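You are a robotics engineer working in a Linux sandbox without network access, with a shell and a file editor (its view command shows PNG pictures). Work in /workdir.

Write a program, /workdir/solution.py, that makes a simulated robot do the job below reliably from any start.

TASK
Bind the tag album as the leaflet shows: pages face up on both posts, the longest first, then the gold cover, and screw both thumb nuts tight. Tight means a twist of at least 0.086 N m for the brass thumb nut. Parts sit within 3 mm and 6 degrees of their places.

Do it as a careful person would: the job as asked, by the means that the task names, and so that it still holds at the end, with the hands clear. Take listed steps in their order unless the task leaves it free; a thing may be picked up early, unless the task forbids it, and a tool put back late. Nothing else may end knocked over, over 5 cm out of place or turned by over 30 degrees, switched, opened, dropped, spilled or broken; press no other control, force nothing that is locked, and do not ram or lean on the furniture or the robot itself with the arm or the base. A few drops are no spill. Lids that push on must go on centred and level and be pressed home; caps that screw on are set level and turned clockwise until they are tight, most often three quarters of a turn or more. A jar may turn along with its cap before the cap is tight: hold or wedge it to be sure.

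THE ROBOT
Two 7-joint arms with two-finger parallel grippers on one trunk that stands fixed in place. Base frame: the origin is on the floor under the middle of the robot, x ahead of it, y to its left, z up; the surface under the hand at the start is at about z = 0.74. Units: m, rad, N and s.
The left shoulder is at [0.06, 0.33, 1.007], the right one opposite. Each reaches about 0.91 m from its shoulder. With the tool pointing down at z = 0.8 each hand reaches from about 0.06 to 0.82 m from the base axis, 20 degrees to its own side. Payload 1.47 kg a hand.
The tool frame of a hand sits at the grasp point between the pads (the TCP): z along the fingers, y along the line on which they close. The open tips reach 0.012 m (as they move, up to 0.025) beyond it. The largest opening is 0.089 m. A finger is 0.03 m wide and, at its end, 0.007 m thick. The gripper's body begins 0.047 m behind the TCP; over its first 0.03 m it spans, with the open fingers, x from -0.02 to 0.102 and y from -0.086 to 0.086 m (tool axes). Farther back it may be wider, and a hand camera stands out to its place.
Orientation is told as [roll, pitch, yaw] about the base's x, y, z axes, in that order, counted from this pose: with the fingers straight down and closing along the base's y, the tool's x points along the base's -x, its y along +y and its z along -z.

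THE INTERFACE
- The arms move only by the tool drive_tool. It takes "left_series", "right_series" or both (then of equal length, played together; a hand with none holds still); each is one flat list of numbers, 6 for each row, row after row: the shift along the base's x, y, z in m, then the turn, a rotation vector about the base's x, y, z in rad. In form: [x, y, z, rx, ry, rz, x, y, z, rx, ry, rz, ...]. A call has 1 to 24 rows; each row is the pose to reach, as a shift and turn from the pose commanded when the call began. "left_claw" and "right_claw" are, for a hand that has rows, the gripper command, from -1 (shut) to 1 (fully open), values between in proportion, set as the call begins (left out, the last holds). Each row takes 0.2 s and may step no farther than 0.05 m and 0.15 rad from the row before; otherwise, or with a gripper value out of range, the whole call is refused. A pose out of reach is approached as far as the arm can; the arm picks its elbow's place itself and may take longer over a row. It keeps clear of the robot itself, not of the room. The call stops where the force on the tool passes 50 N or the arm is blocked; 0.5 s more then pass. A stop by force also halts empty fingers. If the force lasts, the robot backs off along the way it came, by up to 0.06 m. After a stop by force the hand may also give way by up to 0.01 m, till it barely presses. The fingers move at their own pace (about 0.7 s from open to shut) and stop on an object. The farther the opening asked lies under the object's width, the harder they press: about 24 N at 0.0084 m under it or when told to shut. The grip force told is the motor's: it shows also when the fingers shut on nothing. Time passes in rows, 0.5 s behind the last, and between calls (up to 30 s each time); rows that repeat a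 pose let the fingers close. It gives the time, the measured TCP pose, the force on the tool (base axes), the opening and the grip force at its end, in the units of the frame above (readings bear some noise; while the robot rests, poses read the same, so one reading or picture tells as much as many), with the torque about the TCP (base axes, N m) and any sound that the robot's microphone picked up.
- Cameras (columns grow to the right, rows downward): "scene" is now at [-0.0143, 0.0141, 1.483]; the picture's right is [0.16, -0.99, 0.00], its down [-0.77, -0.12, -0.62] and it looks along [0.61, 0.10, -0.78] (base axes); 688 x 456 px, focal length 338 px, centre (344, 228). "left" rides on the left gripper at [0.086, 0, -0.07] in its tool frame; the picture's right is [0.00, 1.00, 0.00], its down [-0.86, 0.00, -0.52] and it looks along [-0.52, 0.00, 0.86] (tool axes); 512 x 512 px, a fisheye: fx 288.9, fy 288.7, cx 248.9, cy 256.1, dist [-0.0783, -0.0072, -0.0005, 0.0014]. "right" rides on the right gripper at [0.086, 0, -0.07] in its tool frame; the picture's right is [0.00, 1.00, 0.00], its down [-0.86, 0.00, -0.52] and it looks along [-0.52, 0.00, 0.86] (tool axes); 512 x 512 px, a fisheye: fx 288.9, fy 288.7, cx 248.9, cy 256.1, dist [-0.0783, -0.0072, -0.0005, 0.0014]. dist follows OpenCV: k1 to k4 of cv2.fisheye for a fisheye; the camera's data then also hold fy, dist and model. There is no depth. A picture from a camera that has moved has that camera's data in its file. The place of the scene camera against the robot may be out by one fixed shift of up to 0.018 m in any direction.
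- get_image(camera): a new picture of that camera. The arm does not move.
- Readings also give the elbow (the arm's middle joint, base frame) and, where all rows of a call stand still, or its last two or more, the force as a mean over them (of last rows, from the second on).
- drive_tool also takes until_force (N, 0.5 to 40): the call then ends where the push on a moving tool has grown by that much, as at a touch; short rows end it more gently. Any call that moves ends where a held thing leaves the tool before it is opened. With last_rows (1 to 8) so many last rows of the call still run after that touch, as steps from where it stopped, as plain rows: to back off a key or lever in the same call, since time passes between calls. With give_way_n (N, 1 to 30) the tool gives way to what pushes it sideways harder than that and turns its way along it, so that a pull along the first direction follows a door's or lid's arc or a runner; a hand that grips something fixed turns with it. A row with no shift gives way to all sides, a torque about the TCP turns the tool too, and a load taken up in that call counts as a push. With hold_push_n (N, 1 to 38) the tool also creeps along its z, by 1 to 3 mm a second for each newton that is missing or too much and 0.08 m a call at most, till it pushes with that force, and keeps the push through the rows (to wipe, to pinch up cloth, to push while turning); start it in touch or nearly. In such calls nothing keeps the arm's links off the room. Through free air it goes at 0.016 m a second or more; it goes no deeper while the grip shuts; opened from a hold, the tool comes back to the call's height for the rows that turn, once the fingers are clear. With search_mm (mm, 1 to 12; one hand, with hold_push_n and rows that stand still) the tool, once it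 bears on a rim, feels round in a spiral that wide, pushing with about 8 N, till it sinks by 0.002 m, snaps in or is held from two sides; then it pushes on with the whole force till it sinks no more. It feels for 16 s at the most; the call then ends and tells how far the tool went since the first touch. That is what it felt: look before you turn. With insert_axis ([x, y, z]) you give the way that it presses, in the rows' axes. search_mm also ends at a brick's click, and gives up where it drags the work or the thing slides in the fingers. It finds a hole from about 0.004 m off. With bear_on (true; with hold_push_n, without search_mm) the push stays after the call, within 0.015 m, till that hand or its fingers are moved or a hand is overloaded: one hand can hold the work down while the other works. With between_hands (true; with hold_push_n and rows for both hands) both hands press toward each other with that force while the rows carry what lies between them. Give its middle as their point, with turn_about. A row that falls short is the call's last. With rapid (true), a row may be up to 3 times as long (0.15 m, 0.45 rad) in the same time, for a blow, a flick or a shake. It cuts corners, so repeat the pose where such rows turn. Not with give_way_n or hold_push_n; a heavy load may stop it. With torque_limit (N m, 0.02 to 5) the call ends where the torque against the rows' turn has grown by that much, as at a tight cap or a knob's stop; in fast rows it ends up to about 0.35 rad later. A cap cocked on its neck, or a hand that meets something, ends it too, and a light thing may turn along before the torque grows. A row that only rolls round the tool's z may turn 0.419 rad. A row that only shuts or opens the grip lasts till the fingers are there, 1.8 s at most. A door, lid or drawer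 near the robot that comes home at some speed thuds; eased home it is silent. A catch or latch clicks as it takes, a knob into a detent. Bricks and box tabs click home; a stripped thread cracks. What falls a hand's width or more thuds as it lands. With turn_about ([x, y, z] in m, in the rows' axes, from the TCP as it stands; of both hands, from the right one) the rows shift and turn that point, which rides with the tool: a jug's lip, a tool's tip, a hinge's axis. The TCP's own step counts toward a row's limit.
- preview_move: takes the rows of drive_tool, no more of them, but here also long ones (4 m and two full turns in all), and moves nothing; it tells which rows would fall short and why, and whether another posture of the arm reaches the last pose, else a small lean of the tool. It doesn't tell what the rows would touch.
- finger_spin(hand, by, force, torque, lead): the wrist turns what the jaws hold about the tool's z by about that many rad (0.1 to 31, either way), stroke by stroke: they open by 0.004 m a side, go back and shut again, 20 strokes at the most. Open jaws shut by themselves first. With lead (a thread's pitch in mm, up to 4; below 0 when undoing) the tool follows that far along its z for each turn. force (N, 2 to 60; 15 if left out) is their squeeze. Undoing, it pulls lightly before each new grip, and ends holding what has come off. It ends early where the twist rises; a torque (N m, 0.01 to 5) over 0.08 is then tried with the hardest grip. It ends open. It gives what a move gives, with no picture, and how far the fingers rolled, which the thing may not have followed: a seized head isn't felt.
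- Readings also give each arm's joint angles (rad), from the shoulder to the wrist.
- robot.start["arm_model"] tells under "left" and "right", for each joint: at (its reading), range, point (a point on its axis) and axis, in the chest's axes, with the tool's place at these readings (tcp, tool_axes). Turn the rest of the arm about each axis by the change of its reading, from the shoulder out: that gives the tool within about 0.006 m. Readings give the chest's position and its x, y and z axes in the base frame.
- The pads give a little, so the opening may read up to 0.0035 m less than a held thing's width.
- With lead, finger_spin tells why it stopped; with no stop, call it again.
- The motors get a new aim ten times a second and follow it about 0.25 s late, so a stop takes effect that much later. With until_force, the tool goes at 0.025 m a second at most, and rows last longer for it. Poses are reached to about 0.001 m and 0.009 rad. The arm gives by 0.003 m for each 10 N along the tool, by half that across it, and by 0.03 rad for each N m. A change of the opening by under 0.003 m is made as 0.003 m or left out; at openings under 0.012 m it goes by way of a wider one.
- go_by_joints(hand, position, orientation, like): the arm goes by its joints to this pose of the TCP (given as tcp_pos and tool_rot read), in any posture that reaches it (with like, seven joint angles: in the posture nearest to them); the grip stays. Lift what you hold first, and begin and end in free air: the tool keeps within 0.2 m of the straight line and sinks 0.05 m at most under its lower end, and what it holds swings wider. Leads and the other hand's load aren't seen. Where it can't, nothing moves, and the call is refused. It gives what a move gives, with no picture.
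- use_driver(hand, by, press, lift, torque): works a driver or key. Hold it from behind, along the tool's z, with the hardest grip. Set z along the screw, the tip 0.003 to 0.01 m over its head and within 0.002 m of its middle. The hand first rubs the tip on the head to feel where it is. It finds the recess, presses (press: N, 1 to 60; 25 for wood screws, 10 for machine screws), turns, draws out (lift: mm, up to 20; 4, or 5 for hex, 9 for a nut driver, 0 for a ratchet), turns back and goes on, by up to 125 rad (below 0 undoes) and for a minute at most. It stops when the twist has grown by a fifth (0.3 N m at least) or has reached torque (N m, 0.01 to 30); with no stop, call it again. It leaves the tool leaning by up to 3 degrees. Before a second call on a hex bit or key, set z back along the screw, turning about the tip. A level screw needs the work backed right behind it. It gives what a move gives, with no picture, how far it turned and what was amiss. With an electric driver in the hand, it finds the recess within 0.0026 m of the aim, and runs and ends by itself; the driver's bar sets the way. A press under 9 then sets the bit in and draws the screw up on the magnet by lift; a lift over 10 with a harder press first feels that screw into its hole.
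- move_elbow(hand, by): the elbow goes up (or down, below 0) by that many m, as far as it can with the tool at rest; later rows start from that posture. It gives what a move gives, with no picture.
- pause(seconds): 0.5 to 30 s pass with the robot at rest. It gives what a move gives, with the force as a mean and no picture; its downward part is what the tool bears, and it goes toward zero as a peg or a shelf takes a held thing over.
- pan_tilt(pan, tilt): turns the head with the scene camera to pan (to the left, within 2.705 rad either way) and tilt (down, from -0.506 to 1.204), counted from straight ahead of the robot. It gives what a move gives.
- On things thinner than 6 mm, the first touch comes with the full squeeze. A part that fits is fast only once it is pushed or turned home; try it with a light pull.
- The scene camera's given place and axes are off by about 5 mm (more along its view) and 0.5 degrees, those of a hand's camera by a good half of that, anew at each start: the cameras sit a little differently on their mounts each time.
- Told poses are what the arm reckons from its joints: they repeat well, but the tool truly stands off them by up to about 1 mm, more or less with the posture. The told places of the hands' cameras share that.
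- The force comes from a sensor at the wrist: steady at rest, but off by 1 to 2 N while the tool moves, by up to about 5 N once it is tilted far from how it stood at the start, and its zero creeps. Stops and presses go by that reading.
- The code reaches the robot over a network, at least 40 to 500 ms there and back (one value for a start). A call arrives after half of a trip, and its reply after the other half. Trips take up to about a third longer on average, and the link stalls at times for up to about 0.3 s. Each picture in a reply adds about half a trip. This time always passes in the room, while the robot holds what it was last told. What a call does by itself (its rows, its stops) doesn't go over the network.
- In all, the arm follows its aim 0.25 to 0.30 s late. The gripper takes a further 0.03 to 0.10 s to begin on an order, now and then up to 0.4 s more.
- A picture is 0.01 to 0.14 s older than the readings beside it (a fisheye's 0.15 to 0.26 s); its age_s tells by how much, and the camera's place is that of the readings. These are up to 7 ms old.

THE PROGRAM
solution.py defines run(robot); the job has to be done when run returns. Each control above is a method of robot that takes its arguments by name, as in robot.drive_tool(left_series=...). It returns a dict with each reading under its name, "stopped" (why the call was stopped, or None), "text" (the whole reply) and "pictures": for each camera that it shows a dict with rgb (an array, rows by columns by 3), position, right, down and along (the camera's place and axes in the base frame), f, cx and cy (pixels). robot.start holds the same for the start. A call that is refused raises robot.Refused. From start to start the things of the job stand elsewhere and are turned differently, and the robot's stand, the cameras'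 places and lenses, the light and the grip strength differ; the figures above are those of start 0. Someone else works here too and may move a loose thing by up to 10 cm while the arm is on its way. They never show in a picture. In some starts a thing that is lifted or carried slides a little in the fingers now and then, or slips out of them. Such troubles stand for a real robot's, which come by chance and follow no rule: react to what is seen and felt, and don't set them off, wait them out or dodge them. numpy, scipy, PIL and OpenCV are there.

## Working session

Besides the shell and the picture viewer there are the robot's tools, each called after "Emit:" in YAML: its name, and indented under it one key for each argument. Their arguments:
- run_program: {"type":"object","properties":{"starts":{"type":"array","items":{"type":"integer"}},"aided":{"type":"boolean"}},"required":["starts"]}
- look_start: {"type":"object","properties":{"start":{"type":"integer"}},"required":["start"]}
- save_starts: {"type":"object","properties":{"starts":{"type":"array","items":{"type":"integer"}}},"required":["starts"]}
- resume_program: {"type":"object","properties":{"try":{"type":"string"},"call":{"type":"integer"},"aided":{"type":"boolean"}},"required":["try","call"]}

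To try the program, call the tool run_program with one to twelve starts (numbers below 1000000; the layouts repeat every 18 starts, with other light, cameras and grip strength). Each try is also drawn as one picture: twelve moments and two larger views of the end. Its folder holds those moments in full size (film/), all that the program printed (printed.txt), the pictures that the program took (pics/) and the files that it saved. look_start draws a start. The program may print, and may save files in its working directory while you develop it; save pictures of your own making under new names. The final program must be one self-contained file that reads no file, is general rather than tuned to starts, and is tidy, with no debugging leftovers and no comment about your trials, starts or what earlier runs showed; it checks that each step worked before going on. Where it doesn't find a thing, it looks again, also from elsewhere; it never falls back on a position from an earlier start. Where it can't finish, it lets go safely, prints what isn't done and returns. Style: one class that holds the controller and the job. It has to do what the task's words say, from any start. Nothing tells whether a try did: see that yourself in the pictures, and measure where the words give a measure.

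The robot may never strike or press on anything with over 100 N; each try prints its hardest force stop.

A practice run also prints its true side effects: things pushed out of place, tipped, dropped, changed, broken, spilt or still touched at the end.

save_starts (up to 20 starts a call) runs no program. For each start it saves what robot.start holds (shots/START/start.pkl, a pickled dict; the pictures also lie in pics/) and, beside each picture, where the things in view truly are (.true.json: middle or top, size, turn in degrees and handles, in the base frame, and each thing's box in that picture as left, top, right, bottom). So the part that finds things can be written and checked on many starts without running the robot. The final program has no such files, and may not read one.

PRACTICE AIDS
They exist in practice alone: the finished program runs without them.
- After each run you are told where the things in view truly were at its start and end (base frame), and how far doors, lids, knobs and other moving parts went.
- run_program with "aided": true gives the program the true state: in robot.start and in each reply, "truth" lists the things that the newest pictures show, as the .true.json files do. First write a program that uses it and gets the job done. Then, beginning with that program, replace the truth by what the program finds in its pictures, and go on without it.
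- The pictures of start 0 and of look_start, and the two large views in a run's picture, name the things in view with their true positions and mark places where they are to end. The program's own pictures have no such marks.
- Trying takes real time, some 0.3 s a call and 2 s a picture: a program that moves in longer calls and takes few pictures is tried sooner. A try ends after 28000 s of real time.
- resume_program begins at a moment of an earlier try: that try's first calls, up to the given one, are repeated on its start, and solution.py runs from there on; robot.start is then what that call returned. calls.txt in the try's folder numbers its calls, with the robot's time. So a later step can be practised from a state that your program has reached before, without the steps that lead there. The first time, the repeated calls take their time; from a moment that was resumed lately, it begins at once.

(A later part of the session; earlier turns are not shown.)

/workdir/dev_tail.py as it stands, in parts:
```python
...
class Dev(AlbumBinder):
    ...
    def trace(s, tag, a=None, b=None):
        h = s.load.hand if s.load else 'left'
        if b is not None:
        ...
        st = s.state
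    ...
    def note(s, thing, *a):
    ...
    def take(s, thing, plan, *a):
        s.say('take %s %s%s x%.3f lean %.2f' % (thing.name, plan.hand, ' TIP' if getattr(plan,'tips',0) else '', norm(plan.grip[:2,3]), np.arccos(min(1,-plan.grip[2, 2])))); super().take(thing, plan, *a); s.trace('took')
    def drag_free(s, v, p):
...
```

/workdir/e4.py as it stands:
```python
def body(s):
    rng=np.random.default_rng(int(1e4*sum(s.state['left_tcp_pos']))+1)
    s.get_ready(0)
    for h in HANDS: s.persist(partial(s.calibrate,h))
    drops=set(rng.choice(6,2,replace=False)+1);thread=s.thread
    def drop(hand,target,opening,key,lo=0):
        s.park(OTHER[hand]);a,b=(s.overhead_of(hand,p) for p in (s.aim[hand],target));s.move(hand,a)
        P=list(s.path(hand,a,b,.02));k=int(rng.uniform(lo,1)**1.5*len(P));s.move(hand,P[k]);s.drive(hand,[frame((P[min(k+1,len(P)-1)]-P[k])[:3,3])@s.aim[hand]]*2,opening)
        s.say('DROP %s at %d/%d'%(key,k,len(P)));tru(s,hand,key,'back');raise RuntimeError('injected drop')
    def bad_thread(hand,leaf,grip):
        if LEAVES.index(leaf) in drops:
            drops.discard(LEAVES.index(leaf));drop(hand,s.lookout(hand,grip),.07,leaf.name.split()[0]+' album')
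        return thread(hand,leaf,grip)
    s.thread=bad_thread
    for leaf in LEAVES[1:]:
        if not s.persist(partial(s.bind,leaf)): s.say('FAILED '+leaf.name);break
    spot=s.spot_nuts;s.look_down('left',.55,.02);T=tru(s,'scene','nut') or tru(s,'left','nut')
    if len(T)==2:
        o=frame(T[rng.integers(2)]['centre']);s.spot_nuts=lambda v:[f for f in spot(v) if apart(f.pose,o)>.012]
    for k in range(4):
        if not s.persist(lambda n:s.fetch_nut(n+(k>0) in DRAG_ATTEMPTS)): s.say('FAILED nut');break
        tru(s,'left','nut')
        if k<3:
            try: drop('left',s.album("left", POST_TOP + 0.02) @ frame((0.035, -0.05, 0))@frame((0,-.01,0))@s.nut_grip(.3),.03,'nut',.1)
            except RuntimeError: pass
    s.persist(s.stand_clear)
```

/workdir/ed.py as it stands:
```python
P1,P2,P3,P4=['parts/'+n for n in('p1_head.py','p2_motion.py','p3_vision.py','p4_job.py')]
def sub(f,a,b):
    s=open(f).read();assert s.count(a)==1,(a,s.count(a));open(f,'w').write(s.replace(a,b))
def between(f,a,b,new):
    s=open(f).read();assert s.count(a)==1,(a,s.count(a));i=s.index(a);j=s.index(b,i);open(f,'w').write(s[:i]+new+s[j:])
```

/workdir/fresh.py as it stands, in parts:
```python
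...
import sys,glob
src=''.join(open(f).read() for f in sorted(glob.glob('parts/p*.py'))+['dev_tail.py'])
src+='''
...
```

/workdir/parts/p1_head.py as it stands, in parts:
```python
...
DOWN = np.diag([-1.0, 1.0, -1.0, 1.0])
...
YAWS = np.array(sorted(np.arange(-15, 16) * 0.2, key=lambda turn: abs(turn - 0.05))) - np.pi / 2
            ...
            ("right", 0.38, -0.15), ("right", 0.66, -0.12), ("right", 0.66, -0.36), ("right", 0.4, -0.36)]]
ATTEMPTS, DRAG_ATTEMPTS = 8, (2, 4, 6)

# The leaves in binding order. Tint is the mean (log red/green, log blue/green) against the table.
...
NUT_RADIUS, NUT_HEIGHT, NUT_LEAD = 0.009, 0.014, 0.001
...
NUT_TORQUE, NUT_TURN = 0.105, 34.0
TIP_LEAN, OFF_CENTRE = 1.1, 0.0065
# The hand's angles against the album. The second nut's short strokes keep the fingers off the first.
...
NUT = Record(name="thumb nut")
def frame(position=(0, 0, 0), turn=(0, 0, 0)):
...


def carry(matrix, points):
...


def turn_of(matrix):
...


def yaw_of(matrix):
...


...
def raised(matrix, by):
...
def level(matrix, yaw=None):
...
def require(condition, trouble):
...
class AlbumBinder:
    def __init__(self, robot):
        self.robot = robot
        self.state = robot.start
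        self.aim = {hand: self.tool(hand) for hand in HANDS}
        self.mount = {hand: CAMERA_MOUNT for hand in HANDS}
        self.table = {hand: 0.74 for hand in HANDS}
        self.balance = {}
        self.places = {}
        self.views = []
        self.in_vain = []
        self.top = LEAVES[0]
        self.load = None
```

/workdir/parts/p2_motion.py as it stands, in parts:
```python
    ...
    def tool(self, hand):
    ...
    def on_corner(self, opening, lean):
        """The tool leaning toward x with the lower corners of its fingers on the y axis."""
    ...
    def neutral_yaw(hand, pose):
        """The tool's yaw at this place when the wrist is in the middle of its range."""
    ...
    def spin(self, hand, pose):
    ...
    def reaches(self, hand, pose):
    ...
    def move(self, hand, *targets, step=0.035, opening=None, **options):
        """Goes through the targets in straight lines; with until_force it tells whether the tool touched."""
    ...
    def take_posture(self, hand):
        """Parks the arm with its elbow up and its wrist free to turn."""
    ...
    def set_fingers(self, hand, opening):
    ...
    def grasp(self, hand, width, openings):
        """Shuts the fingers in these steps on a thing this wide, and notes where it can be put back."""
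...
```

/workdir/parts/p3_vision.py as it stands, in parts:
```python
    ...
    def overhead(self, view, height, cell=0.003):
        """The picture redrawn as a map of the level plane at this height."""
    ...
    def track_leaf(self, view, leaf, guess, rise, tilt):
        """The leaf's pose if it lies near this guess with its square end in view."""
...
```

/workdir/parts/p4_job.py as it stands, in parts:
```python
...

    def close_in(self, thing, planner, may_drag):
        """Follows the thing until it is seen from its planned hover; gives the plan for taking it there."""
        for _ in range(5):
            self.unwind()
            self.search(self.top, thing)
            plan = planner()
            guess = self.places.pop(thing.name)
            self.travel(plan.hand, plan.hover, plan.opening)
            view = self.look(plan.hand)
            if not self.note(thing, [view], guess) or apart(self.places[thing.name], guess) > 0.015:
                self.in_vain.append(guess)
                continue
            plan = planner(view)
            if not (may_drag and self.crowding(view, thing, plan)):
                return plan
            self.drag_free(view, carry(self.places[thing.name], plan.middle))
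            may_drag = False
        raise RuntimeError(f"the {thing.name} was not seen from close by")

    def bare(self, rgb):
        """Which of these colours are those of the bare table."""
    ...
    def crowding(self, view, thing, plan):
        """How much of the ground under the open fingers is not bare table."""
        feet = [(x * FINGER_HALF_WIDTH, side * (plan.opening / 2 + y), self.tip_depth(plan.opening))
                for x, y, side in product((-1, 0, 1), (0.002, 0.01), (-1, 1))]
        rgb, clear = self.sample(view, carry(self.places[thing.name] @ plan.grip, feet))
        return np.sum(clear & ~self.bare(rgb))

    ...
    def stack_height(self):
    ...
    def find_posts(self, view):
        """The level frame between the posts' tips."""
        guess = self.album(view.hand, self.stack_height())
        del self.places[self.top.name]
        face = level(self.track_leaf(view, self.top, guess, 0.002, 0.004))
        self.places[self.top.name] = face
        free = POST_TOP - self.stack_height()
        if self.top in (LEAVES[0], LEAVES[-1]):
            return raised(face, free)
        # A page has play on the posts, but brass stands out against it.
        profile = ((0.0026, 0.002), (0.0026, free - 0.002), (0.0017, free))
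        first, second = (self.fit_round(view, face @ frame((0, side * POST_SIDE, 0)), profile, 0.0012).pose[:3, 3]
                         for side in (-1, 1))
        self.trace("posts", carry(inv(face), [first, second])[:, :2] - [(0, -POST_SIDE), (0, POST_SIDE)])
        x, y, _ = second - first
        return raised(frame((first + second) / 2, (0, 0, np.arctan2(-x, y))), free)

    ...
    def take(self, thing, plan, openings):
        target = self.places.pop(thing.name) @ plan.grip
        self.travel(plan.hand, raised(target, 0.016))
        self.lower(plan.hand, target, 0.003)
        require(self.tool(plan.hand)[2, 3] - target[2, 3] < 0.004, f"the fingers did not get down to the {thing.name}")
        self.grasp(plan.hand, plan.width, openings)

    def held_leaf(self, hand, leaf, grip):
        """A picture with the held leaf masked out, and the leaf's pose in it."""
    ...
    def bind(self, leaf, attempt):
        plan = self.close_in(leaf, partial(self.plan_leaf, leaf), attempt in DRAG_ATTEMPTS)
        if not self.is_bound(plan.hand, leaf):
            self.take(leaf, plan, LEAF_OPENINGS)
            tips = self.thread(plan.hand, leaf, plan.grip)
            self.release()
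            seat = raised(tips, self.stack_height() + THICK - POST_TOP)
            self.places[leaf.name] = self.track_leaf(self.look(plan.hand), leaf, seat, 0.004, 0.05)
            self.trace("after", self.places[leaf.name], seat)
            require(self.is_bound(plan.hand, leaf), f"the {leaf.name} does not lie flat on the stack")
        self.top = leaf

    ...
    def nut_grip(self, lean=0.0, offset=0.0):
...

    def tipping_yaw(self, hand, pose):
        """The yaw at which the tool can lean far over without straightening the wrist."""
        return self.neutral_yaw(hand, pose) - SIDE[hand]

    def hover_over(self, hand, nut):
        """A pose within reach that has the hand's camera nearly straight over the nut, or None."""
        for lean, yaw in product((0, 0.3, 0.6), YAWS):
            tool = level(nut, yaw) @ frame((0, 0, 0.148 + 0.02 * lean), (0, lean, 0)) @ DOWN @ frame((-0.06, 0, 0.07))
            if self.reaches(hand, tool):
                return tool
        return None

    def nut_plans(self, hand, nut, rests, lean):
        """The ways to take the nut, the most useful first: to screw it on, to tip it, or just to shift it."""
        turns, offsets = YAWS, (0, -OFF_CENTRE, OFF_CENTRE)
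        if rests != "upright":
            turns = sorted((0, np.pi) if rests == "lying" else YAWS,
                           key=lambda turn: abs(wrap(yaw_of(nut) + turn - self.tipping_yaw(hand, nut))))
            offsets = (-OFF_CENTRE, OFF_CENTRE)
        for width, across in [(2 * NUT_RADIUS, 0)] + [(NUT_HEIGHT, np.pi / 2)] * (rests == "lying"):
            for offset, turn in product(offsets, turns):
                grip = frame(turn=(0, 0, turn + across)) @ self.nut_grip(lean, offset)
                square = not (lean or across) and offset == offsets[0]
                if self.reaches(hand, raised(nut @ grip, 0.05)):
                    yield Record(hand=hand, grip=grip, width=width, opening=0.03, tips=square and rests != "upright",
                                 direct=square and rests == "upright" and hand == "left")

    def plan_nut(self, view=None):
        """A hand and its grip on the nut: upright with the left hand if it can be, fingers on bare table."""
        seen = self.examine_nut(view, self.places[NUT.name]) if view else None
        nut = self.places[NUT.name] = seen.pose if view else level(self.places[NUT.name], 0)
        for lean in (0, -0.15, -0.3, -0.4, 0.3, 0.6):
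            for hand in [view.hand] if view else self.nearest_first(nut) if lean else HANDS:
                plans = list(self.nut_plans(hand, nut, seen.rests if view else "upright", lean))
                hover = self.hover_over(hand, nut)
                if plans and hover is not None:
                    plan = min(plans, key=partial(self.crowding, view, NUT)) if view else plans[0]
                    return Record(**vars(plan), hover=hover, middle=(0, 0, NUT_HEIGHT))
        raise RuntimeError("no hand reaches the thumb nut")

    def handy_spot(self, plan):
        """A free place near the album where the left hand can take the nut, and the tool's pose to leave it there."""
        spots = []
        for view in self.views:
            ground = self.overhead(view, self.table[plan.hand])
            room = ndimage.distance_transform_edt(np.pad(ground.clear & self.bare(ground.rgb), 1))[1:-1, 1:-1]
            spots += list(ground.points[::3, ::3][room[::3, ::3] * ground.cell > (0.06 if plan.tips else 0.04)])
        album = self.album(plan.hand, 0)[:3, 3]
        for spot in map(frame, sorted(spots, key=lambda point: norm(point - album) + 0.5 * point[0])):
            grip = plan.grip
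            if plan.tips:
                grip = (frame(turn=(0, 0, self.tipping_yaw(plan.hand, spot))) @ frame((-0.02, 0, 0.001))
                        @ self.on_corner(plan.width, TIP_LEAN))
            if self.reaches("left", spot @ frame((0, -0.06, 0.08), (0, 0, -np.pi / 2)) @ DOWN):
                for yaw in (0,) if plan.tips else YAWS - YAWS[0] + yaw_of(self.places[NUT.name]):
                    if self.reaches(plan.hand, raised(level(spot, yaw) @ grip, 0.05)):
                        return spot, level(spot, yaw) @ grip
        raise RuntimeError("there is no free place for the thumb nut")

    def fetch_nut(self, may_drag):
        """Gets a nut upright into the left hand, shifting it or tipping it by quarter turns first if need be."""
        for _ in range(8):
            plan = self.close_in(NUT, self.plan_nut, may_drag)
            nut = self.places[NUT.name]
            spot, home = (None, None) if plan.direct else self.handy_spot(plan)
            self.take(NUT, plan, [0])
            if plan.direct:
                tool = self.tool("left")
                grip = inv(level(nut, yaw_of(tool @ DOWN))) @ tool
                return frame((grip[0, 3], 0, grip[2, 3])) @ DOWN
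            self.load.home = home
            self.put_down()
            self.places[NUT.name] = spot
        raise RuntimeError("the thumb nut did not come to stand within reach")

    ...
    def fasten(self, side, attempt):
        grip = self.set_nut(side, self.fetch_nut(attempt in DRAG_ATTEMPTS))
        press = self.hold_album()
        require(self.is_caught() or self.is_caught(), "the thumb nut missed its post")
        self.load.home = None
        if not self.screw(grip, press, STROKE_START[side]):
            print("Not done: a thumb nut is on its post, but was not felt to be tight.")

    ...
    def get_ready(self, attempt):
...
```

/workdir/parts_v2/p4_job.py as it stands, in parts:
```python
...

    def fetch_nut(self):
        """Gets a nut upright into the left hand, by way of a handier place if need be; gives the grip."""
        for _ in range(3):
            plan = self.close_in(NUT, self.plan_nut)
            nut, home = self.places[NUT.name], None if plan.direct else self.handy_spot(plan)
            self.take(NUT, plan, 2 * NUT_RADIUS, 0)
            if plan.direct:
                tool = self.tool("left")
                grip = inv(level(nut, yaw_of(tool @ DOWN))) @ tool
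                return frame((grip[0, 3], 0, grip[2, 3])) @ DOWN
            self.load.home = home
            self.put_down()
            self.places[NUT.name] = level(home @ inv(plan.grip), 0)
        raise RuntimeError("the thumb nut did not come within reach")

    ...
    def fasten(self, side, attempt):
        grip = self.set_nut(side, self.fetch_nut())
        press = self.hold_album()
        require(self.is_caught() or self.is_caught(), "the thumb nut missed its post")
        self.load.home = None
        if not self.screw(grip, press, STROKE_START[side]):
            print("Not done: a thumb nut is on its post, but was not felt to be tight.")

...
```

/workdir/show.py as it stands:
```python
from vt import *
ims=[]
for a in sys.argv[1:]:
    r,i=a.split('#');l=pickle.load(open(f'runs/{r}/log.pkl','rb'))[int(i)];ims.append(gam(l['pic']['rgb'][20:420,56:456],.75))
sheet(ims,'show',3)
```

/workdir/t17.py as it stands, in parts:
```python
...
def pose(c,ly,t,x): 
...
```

```bash
cd /workdir && cat > dsum.py <<'E'
import sys,glob,re
for r in sorted(glob.glob(f'runs/{sys.argv[1]}_*'),key=lambda r:int(r.split('start')[1])):
    print('\n==',r[5:],end='');on=0;tr=0
    for l in open(r+'/trace.txt'):
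        t=l[:7].strip();b=re.sub(' +',' ',l[7:].strip()).split(' | F[')[0]
        if b.startswith('DROP'): on=1;tr=1;print('\n',t,b,end='');continue
        if b.startswith('truth'):
            if tr: print(' '+' '.join(re.sub(r'^[a-z ]+','',x).replace('tilt ','t') for x in b[6:].split(' | ') if 'back' not in x),end='')
            tr=0
        elif 'SETBACK' in b:
            if 'injected' not in b: print(' **%s %s**'%(t,b.replace('SETBACK ','')[:40]+('..left tool' if 'left the tool' in b else '')),end='')
        elif b.startswith(('FAILED','POSTURE')): print(' '+b[:130],end='')
        elif b.startswith('DRAG'): print(' DRAG',end='')
        elif b.startswith('drive') and b.endswith('None') and max(abs(float(x)) for x in re.findall(r'-?\d+\.\d*',b)[:3])>6: print(' gap@'+t,end='')
        elif on and b.startswith('take'): print(' >'+' '.join(b.split()[3:]).replace(' lean 0.00',''),end='')
        elif on and b.startswith('slid'): print(' slid'+re.findall(r'-?\d+\.\d*',b)[2],end='')
        elif b.startswith('after'):
            if on: print(' OK',end='')
            on=0
E
python3 dsum.py 020
```

```text
== 020_start0
 134.7 DROP red album at 4/11 [0.582, -0.013, 0.742] -80.0 t1 >right x0.057 slid-0.54 OK
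 322.2 DROP gold album at 4/11 [0.621, -0.036, 0.751] -80.0 t20 >right x0.030 **362.0 #43 the grasp missed** >right x0.030 **400.8 #47 the grasp missed** >right x0.030 **440.0 #51 the grasp missed** >right x0.030 **479.9 #55 the grasp missed** >right x0.030 **519.6 #59 the grasp missed** >right x0.030 **558.6 #63 the grasp missed** >right x0.030 **598.4 #67 the grasp missed** FAILED gold cover >left x0.000
 644.5 DROP nut at 6/8 [0.446, 0.085, 0.749] -60.0 t89 >left TIP x0.006 gap@697.1 gap@698.0 gap@700.5 POSTURE left [-0.8 2.1 1.3 2.6 -0.1 -1.7 -1.3] -> [-0.2 -0.4 0. 2.6 0. 0.9 1.4] >left x0.000
 735.1 DROP nut at 0/6 [0.486, 0.196, 0.749] -176.0 t90 >left TIP x0.006 >left x0.000
 800.3 DROP nut at 2/6 [0.466, 0.129, 0.747] -15.0 t0 POSTURE left [ 0.1 1.3 1.2 1. 2. -1.5 -0.3] -> [-0.2 -0.4 0. 2.6 0. 0.9 1.4] >left x0.000
== 020_start1
 204.4 DROP white album at 8/11 [0.551, 0.111, 0.757] -94.0 t8 >left x0.022 slid-0.74 OK
 307.1 DROP pink album at 0/11 [0.574, 0.259, 0.757] -90.0 t0 >left x0.036 slid-3.73 OK
 467.8 DROP nut at 2/3  >left TIP x0.006 **518.4 #56 the left arm was stopped: stopped in** gap@519.3 POSTURE left [-0.6 2. 1.3 2.6 -0.2 -1.7 -1.3] -> [-0.2 -0.4 0. 2.6 0. 0.9 1.4] >left TIP x0.006 >left x0.000
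 586.3 DROP nut at 2/3 [0.479, 0.038, 0.747] -18.0 t0 [0.417, 0.16, 0.747] 82.0 t0 POSTURE left [ 0.1 1.2 1.1 1.3 2. -1.5 -0.5] -> [-0.2 -0.4 0. 2.6 0. 0.9 1.4] >left x0.000
 628.3 DROP nut at 3/6 [0.479, 0.038, 0.747] -18.0 t0 [0.465, 0.222, 0.749] -18.0 t90 >left TIP x0.006 gap@682.7 gap@683.7 gap@686.3 POSTURE left [-0.7 2.1 1.3 2.6 -0.1 -1.7 -1.3] -> [-0.2 -0.4 0.1 2.6 0. 0.9 1.4] >left TIP x0.006 gap@736.2 gap@737.1 gap@739.7 POSTURE left [-0.7 2.1 1.3 2.6 -0.1 -1.7 -1.3] -> [-0.2 -0.4 0. 2.6 0. 0.9 1.4] >left TIP x0.006 POSTURE left [-0.3 1.2 1.4 1.6 2. -1.4 -0.3] -> [-0.2 -0.4 0. 2.6 0. 0.9 1.4] >left x0.000
== 020_start3
 212.0 DROP white album at 3/10 [0.521, 0.098, 0.752] -90.0 t10 >left x0.046 slid-0.27 OK
 292.4 DROP blue album at 8/12 [0.616, -0.05, 0.747] -102.0 t7 >right x0.053 slid-1.24 OK
 466.1 DROP nut at 1/4 [0.667, 0.06, 0.747] 154.0 t0 [0.52, 0.101, 0.749] 158.0 t88 >left TIP x0.006 >left x0.000
 540.6 DROP nut at 3/4 [0.667, 0.06, 0.747] 154.0 t0 [0.511, 0.088, 0.749] -112.0 t90 gap@544.8 POSTURE left [ 0.4 1.4 1.1 0.6 1.9 -1.7 -0.8] -> [-0.2 -0.3 0. 2.6 0. 0.9 1.4] >left TIP x0.006 gap@607.2 POSTURE left [ 0.5 1.4 1.3 0.5 1.9 -1.6 -0.6] -> [-0.2 -0.4 0. 2.6 0. 0.9 1.4] >left x0.000 **624.9 #62 the grasp missed** >left x0.000
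 667.0 DROP nut at 0/8 [0.667, 0.06, 0.747] 154.0 t0 [0.44, -0.026, 0.747] 130.0 t180 >left x0.000
== 020_start5
 213.4 DROP blue album at 0/9 [0.618, -0.156, 0.757] -89.0 t0 >right x0.041 **248.3 #31 the grasp missed** DRAG >right x0.041 **298.1 #37 the grasp missed** >right x0.041 **328.9 #41 the fingers did not get down to the ** DRAG >right x0.041 slid-4.74 OK
 441.5 DROP gold album at 3/7 [0.603, -0.067, 0.748] -86.0 t9 >right x0.042 slid-0.72 OK
 553.9 DROP nut at 0/4 [0.55, 0.047, 0.747] -119.0 t0 [0.505, 0.031, 0.747] -162.0 t0 >left x0.000 **586.0 #74 the fingers did not get down to the ** >left x0.000 **616.5 #78 the fingers did not get down to the ** >left x0.000 **647.0 #82 the fingers did not get down to the ** >left x0.000 **677.4 #86 the fingers did not get down to the ** >left x0.000 **709.3 #90 the fingers did not get down to the ** >left x0.000
 744.6 DROP nut at 0/4 [0.546, 0.137, 0.749] 151.0 t88 [0.478, -0.018, 0.747] -161.0 t0 >left TIP x0.006 gap@802.4 POSTURE left [ 0.3 1.4 1.3 0.7 1.9 -1.6 -0.5] -> [-0.2 -0.4 0.1 2.6 0. 0.9 1.4] >left x0.000
 820.9 DROP nut at 2/5 [0.515, 0.04, 0.747] 166.0 t180 [0.471, 0.058, 0.747] -174.0 t0 >left x0.000
== 020_start6
 157.1 DROP green album at 7/10 [0.639, -0.125, 0.756] -93.0 t9 >right x0.028 **192.4 #23 the grasp missed** DRAG >right x0.028 slid0.58 **244.6 #30 the red page is not where it was exp** **301.7 #41 not found: red page** **351.6 #52 not found: red page** **401.6 #63 not found: red page** **451.1 #74 not found: red page** **500.7 #85 not found: red page** FAILED green page **563.1 #97 not found: red page** **612.6 #108 not found: red page** **662.4 #119 not found: red page** **712.5 #130 not found: red page** **762.6 #141 not found: red page** **812.4 #152 not found: red page** POSTURE right [-1.8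 -1.6 1. 2.4 1.2 2. -2.7] -> [-0.2 -0.3 -0.1 2.5 -0.1 0.9 -1.9] **866.5 #163 not found: red page** **916.9 #174 not found: red page** FAILED nut
== 020_start11
 170.6 DROP green album at 7/11 [0.643, 0.024, 0.745] -79.0 t5 >left x0.052 slid-0.78 OK
 264.9 DROP blue album at 6/10 [0.632, -0.069, 0.747] -77.0 t6 >right x0.053 slid0.14 OK
 438.3 DROP nut at 0/5 [0.474, 0.054, 0.747] -32.0 t0 [0.509, 0.14, 0.749] 149.0 t85 >left TIP x0.006 gap@493.7 >left x0.000 gap@503.5
 504.7 DROP nut at 2/5 [0.474, 0.054, 0.747] -32.0 t0 [0.508, -0.025, 0.747] 125.0 t0 gap@508.1 POSTURE left [ 0.4 1.5 1.6 0.6 1.6 -1.6 -0.6] -> [-0.2 -0.3 0. 2.6 0. 0.9 1.4] >left x0.000
 545.5 DROP nut at 1/5 [0.474, 0.054, 0.747] -32.0 t0 [0.507, -0.024, 0.749] -171.0 t88 >left TIP x0.006 gap@597.6 gap@598.5 gap@601.2 POSTURE left [-0.7 2.1 1.3 2.6 -0.2 -1.6 -1.3] -> [-0.2 -0.4 0.1 2.6 0. 0.9 1.4] >left x0.000
```

```bash
cd /workdir
cat > e6.py <<'E'
def body(s):
    s.get_ready(0);H='left';s.set_fingers(H,.018)
    for x,y in ((.43,.12),(.5,0.),(.45,.25),(.48,-.13)):
        for sp in (.5,1.1,1.7,2.3):
            P=frame((x,y,.80));P=level(P,s.neutral_yaw(H,P)+sp);up=level(P,-np.pi/2)@DOWN
            try:
                s.move(H,raised(up,.03));T=P@s.on_corner(.018,1.1);s.move(H,raised(T,.03),T);st=s.state;g=norm((s.tool(H)-T)[:3,3])
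                s.move(H,raised(T,.03),raised(up,.03))
                print(x,y,sp,'gap %.3f'%g,np.round(st['left_joint angles'],1),'elb',np.round(st['left_elbow'],2),'back',np.round(s.state['left_joint angles'],1))
            except RuntimeError as e: print(x,y,sp,e)
            s.take_posture(H)
E
python3 fresh.py e6.py; python3 show.py 020_start0#43 020_start5#31 020_start5#41 020_start5#74 020_start6#23 020_start6#30
```

```text
(no output)
```

Emit:
run_program:
  starts: [0]
  aided: true

```text
start 0: the program ran to its end; ended at 242 s after 87 calls; force stops 0; side effects: none; picture: runs/021_start0/film.png
truly, at the start (base frame, m): album back middle [0.605, 0.097, 0.751], turned -59.0 degrees; red album page middle [0.541, -0.122, 0.757], turned -98.0 degrees; green album page middle [0.719, 0.261, 0.757], turned -88.0 degrees; white album page middle [0.547, 0.254, 0.757], turned -88.0 degrees; blue album page middle [0.712, -0.145, 0.757], turned -98.0 degrees; pink album page middle [0.633, 0.257, 0.757], turned -88.0 degrees; gold album cover middle [0.626, -0.133, 0.757], turned -98.0 degrees; brass thumb nut middle [0.39, 0.074, 0.747], turned 51.0 degrees; brass thumb nut middle [0.642, -0.026, 0.747], turned 168.0 degrees; page rest middle [0.633, 0.257, 0.748], turned -88.0 degrees; white joy topper middle [0.555, -0.29, 0.765], turned -90.0 degrees; page rest middle [0.626, -0.133, 0.748], turned -98.0 degrees; rainbow trimmings board middle [0.64, -0.29, 0.751], turned -90.0 degrees; silver jewel middle [0.63, -0.33, 0.765], turned -90.0 degrees; thick rainbow tag middle [0.705, -0.257, 0.763], turned -90.0 degrees; berry sprig middle [0.685, -0.33, 0.765], turned -90.0 degrees
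truly, at the end (base frame, m): album back middle [0.605, 0.097, 0.751], turned -59.0 degrees; red album page middle [0.541, -0.122, 0.757], turned -98.0 degrees; green album page middle [0.719, 0.261, 0.757], turned -88.0 degrees; white album page middle [0.547, 0.254, 0.757], turned -88.0 degrees; blue album page middle [0.712, -0.145, 0.757], turned -98.0 degrees; pink album page middle [0.633, 0.257, 0.757], turned -88.0 degrees; gold album cover middle [0.626, -0.133, 0.757], turned -98.0 degrees; brass thumb nut middle [0.39, 0.074, 0.747], turned 51.0 degrees; brass thumb nut middle [0.642, -0.026, 0.747], turned 168.0 degrees; white joy topper middle [0.555, -0.29, 0.765], turned -90.0 degrees; silver jewel middle [0.63, -0.33, 0.765], turned -90.0 degrees; page rest middle [0.633, 0.257, 0.748], turned -88.0 degrees; rainbow trimmings board middle [0.64, -0.29, 0.751], turned -90.0 degrees; berry sprig middle [0.685, -0.33, 0.765], turned -90.0 degrees; burgundy trimmings board middle [0.64, -0.66, 0.751], turned -90.0 degrees; sample card middle [0.735, -0.475, 0.745], turned -90.0 degrees
0.43 0.12 0.5 gap 0.001 [ 0.   0.   0.8  2.8 -2.2  0.9  2.8] elb [0.11 0.29 1.3 ] back [-0.3  0.1  0.8  2.4 -0.1  0.7  2.2]
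0.43 0.12 1.1 gap 0.001 [ 0.4  0.3  0.6  2.4 -1.4  1.3  2.7] elb [0.17 0.24 1.27] back [ 0.   0.1  0.5  2.4 -0.1  0.7  2.1]
0.43 0.12 1.7 gap 0.001 [ 0.6  0.6  0.4  1.9 -1.   1.7  2.7] elb [0.22 0.19 1.22] back [ 0.1  0.1  0.5  2.4 -0.1  0.7  2.1]
0.43 0.12 2.3 gap 0.001 [ 0.6  0.9  0.3  1.4 -0.6  1.9  2.8] elb [0.26 0.17 1.16] back [ 0.1  0.1  0.4  2.4 -0.   0.7  2.1]
0.5 0.0 0.5 gap 0.001 [ 0.7  0.3  0.2  2.4 -2.2  0.8  2.7] elb [0.16 0.24 1.27] back [ 0.2  0.5  0.5  1.9 -0.3  0.8  2.4]
0.5 0.0 1.1 gap 0.002 [ 0.8  0.5  0.2  2.  -1.4  1.2  2.5] elb [0.18 0.18 1.23] back [ 0.3  0.5  0.4  1.9 -0.2  0.8  2.4]
0.5 0.0 1.7 gap 0.001 [ 0.9  0.9  0.2  1.4 -1.   1.7  2.5] elb [0.21 0.12 1.15] back [ 0.3  0.5  0.4  1.9 -0.2  0.8  2.4]
0.5 0.0 2.3 gap 0.026 [ 0.9  1.4  0.   0.4 -0.6  2.2  2.4] elb [0.25 0.1  1.02] back [ 0.9  1.4  0.   0.4 -0.6  2.2  2.4]
0.45 0.25 0.5 gap 0.000 [-0.5 -0.1  1.   2.8 -2.1  0.9  2.9] elb [0.09 0.29 1.3 ] back [-0.3 -0.   0.5  2.5  0.   0.7  1.8]
0.45 0.25 1.1 gap 0.001 [ 0.2  0.3  0.6  2.5 -1.4  1.3  2.7] elb [0.17 0.28 1.28] back [-0.1 -0.   0.3  2.5  0.   0.7  1.8]
0.45 0.25 1.7 gap 0.001 [ 0.3  0.5  0.4  2.  -0.9  1.6  2.8] elb [0.23 0.25 1.23] back [-0.1 -0.   0.3  2.5  0.   0.7  1.8]
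0.45 0.25 2.3 gap 0.002 [ 0.4  0.8  0.2  1.6 -0.6  1.9  2.8] elb [0.28 0.23 1.18] back [-0.   0.   0.2  2.5 -0.   0.7  1.8]
0.48 -0.13 0.5 gap 0.000 [ 0.8  0.5  0.2  2.1 -2.2  0.8  2.6] elb [0.18 0.19 1.24] back [ 0.4  0.7  0.5  1.5 -0.4  1.   2.6]
0.48 -0.13 1.1 gap 0.000 [ 1.   0.7  0.2  1.7 -1.4  1.2  2.4] elb [0.17 0.13 1.2 ] back [ 0.5  0.7  0.5  1.5 -0.4  1.   2.6]
0.48 -0.13 1.7 gap 0.001 [ 1.2  1.2  0.1  0.8 -1.   1.8  2.2] elb [0.18 0.06 1.06] back [ 0.5  0.7  0.5  1.5 -0.3  1.   2.6]
0.48 -0.13 2.3 gap 0.018 [ 0.9  1.3  0.2  0.4 -0.5  1.9  2.5] elb [0.23 0.09 1.04] back [ 0.9  1.3  0.2  0.4 -0.5  1.9  2.5]
```

View /workdir/my/show.png

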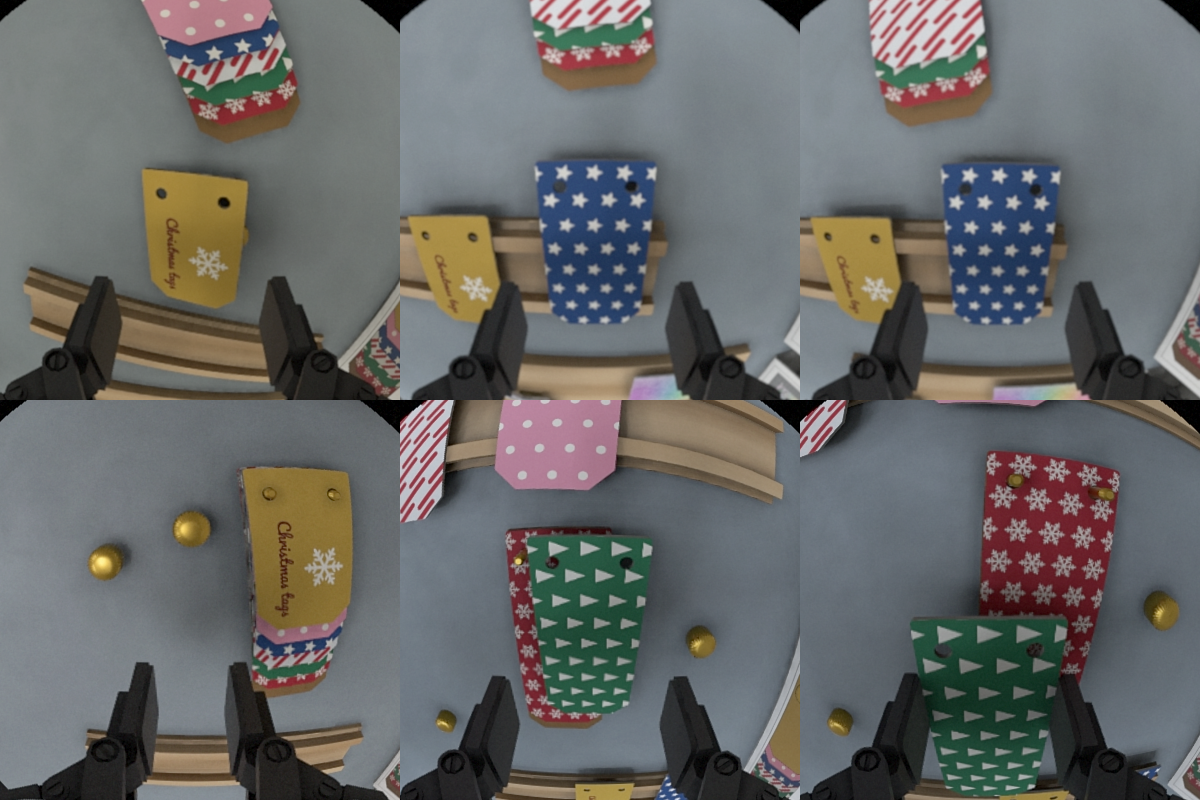

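```bash
cd /workdir && grep -E "#(31|37|41) note" runs/020_start5/trace.txt | cut -c1-120; python3 - <<'E'
from ed import *
sub(P1,'''ATTEMPTS, DRAG_ATTEMPTS = 8, (2, 4, 6)
''','''ATTEMPTS = 8
''')
sub(P1,'TIP_LEAN, OFF_CENTRE = 1.1, 0.0065','# Tipping a nut over: at this spin of the wrist, the left tool can lean far with the elbow high.\nTIP_LEAN, TIP_SPIN, OFF_CENTRE = 1.1, 1.4, 0.0065')
sub(P1,'''        self.load = None
''','''        self.load = None
        self.fumbles = 0
''')
sub(P4,'def close_in(self, thing, planner, may_drag):','def close_in(self, thing, planner):')
between(P4,'''                self.in_vain.append(guess)
''','''        raise RuntimeError(f"the {thing.name} was not seen from close''','''                self.in_vain.append(guess)
            elif self.fumbles >= 2:
                self.fumbles = 0
                self.drag_free(view, carry(self.places[thing.name], plan.middle))
            else:
                return planner(view)
''')
sub(P4,'(0.002, 0.01), (-1, 1))]','(0.002, 0.008, 0.014), (-1, 1))]')
sub(P4,'''        target = self.places.pop(thing.name) @ plan.grip
''','''        pose = self.places.pop(thing.name) @ frame(plan.middle)
        target = (level(pose) if norm(pose[:2, 2]) < 0.035 else pose) @ inv(frame(plan.middle)) @ plan.grip
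        self.fumbles += 1
''')
sub(P4,'''        self.grasp(plan.hand, plan.width, openings)
''','''        self.grasp(plan.hand, plan.width, openings)
        self.fumbles = 0
''')
sub(P4,'partial(self.plan_leaf, leaf), attempt in DRAG_ATTEMPTS)','partial(self.plan_leaf, leaf))')
sub(P4,'def fetch_nut(self, may_drag):','def fetch_nut(self):')
sub(P4,'self.plan_nut, may_drag)','self.plan_nut)')
sub(P4,'self.fetch_nut(attempt in DRAG_ATTEMPTS))','self.fetch_nut())')
between(P4,'''    def tipping_yaw(''','''    def hover_over(''','')
between(P4,'''    def nut_plans(''','''    def plan_nut(''','''    def nut_plans(self, hand, nut, rests, lean):
        """The ways to take the nut, the most useful first: to screw it on, to tip it, or just to shift it."""
        turns, offsets, best_use = YAWS, (0, -OFF_CENTRE, OFF_CENTRE), "screw"
        if rests != "upright":
            # Always tipped the same way round, it stands upright after three times at the most.
            turns = sorted((0, np.pi) if rests == "lying" else YAWS,
                           key=lambda turn: abs(self.spin(hand, nut @ frame(turn=(0, 0, turn - TIP_SPIN)) @ DOWN)))
            offsets, best_use = offsets[1:], "tip"
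        for width, across in [(2 * NUT_RADIUS, 0)] + [(NUT_HEIGHT, np.pi / 2)] * (rests == "lying"):
            for offset, turn in product(offsets, turns):
                grip = frame(turn=(0, 0, turn + across)) @ self.nut_grip(lean, offset)
                use = "shift" if hand == "right" or lean or across or offset != offsets[0] else best_use
                if self.reaches(hand, raised(nut @ grip, 0.05)):
                    yield Record(hand=hand, grip=grip, use=use, width=width, opening=width + 0.012)

''')
between(P4,'''    def handy_spot(''','''    def fetch_nut(''','''    def handy_spot(self, plan):
        """A free place near the album where the left hand can take the nut, and the tool's pose to leave it there."""
        points = []
        for view in self.views:
            ground = self.overhead(view, self.table[plan.hand])
            room = ndimage.distance_transform_edt(np.pad(ground.clear & self.bare(ground.rgb), 1))[1:-1, 1:-1]
            points += list(ground.points[::3, ::3][room[::3, ::3] * ground.cell > (0.06 if plan.use == "tip" else 0.04)])
        album = self.album(plan.hand, 0)[:3, 3]
        for spot in map(frame, sorted(points, key=lambda point: norm(point - album) + 0.5 * point[0])):
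            homes = [level(spot, yaw - yaw_of(plan.grip @ DOWN)) @ plan.grip for yaw in YAWS]
            if plan.use == "tip":
                homes = [level(spot, self.neutral_yaw("left", spot) + TIP_SPIN) @ frame((0, 0, 0.001))
                         @ self.on_corner(plan.width, TIP_LEAN)]
            homes = [home for home in homes if self.reaches(plan.hand, raised(home, 0.05))]
            if homes and self.reaches("left", level(spot, YAWS[0]) @ frame((0.06, 0, 0.08)) @ DOWN):
                return spot, min(homes, key=lambda home: norm(turn_of(inv(home) @ self.places[NUT.name] @ plan.grip)))
        raise RuntimeError("there is no free place for the thumb nut")

''')
sub(P4,'(None, None) if plan.direct else','(None, None) if plan.use == "screw" else')
sub(P4,'if plan.direct:','if plan.use == "screw":')
sub(P4,'''        face = level(self.track_leaf(view, self.top, guess, 0.002, 0.004))
''','''        try:
            face = level(self.track_leaf(view, self.top, guess, 0.002, 0.004))
        except RuntimeError:
            require(self.note(self.top, [view]), "the album is not where it was")
            guess = self.album(view.hand, self.stack_height())
            face = level(self.track_leaf(view, self.top, guess, 0.002, 0.004))
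''')
sub('dev_tail.py',"' TIP' if getattr(plan,'tips',0) else ''","' '+getattr(plan,'use','')")
sub('e4.py','s.fetch_nut(n+(k>0) in DRAG_ATTEMPTS)','s.fetch_nut()')
E
python3 fresh.py e4.py
```

```text
 239.0 #31 note blue page (array([ 0.618 , -0.116 ,  0.7589]), array([-89.2,   1.1]))
 288.9 #37 note blue page (array([ 0.6439, -0.1009,  0.7583]), array([-89.1,   1. ]))
 324.1 #41 note blue page (array([ 0.6521, -0.1003,  0.7584]), array([-89.2,   1.7]))
```

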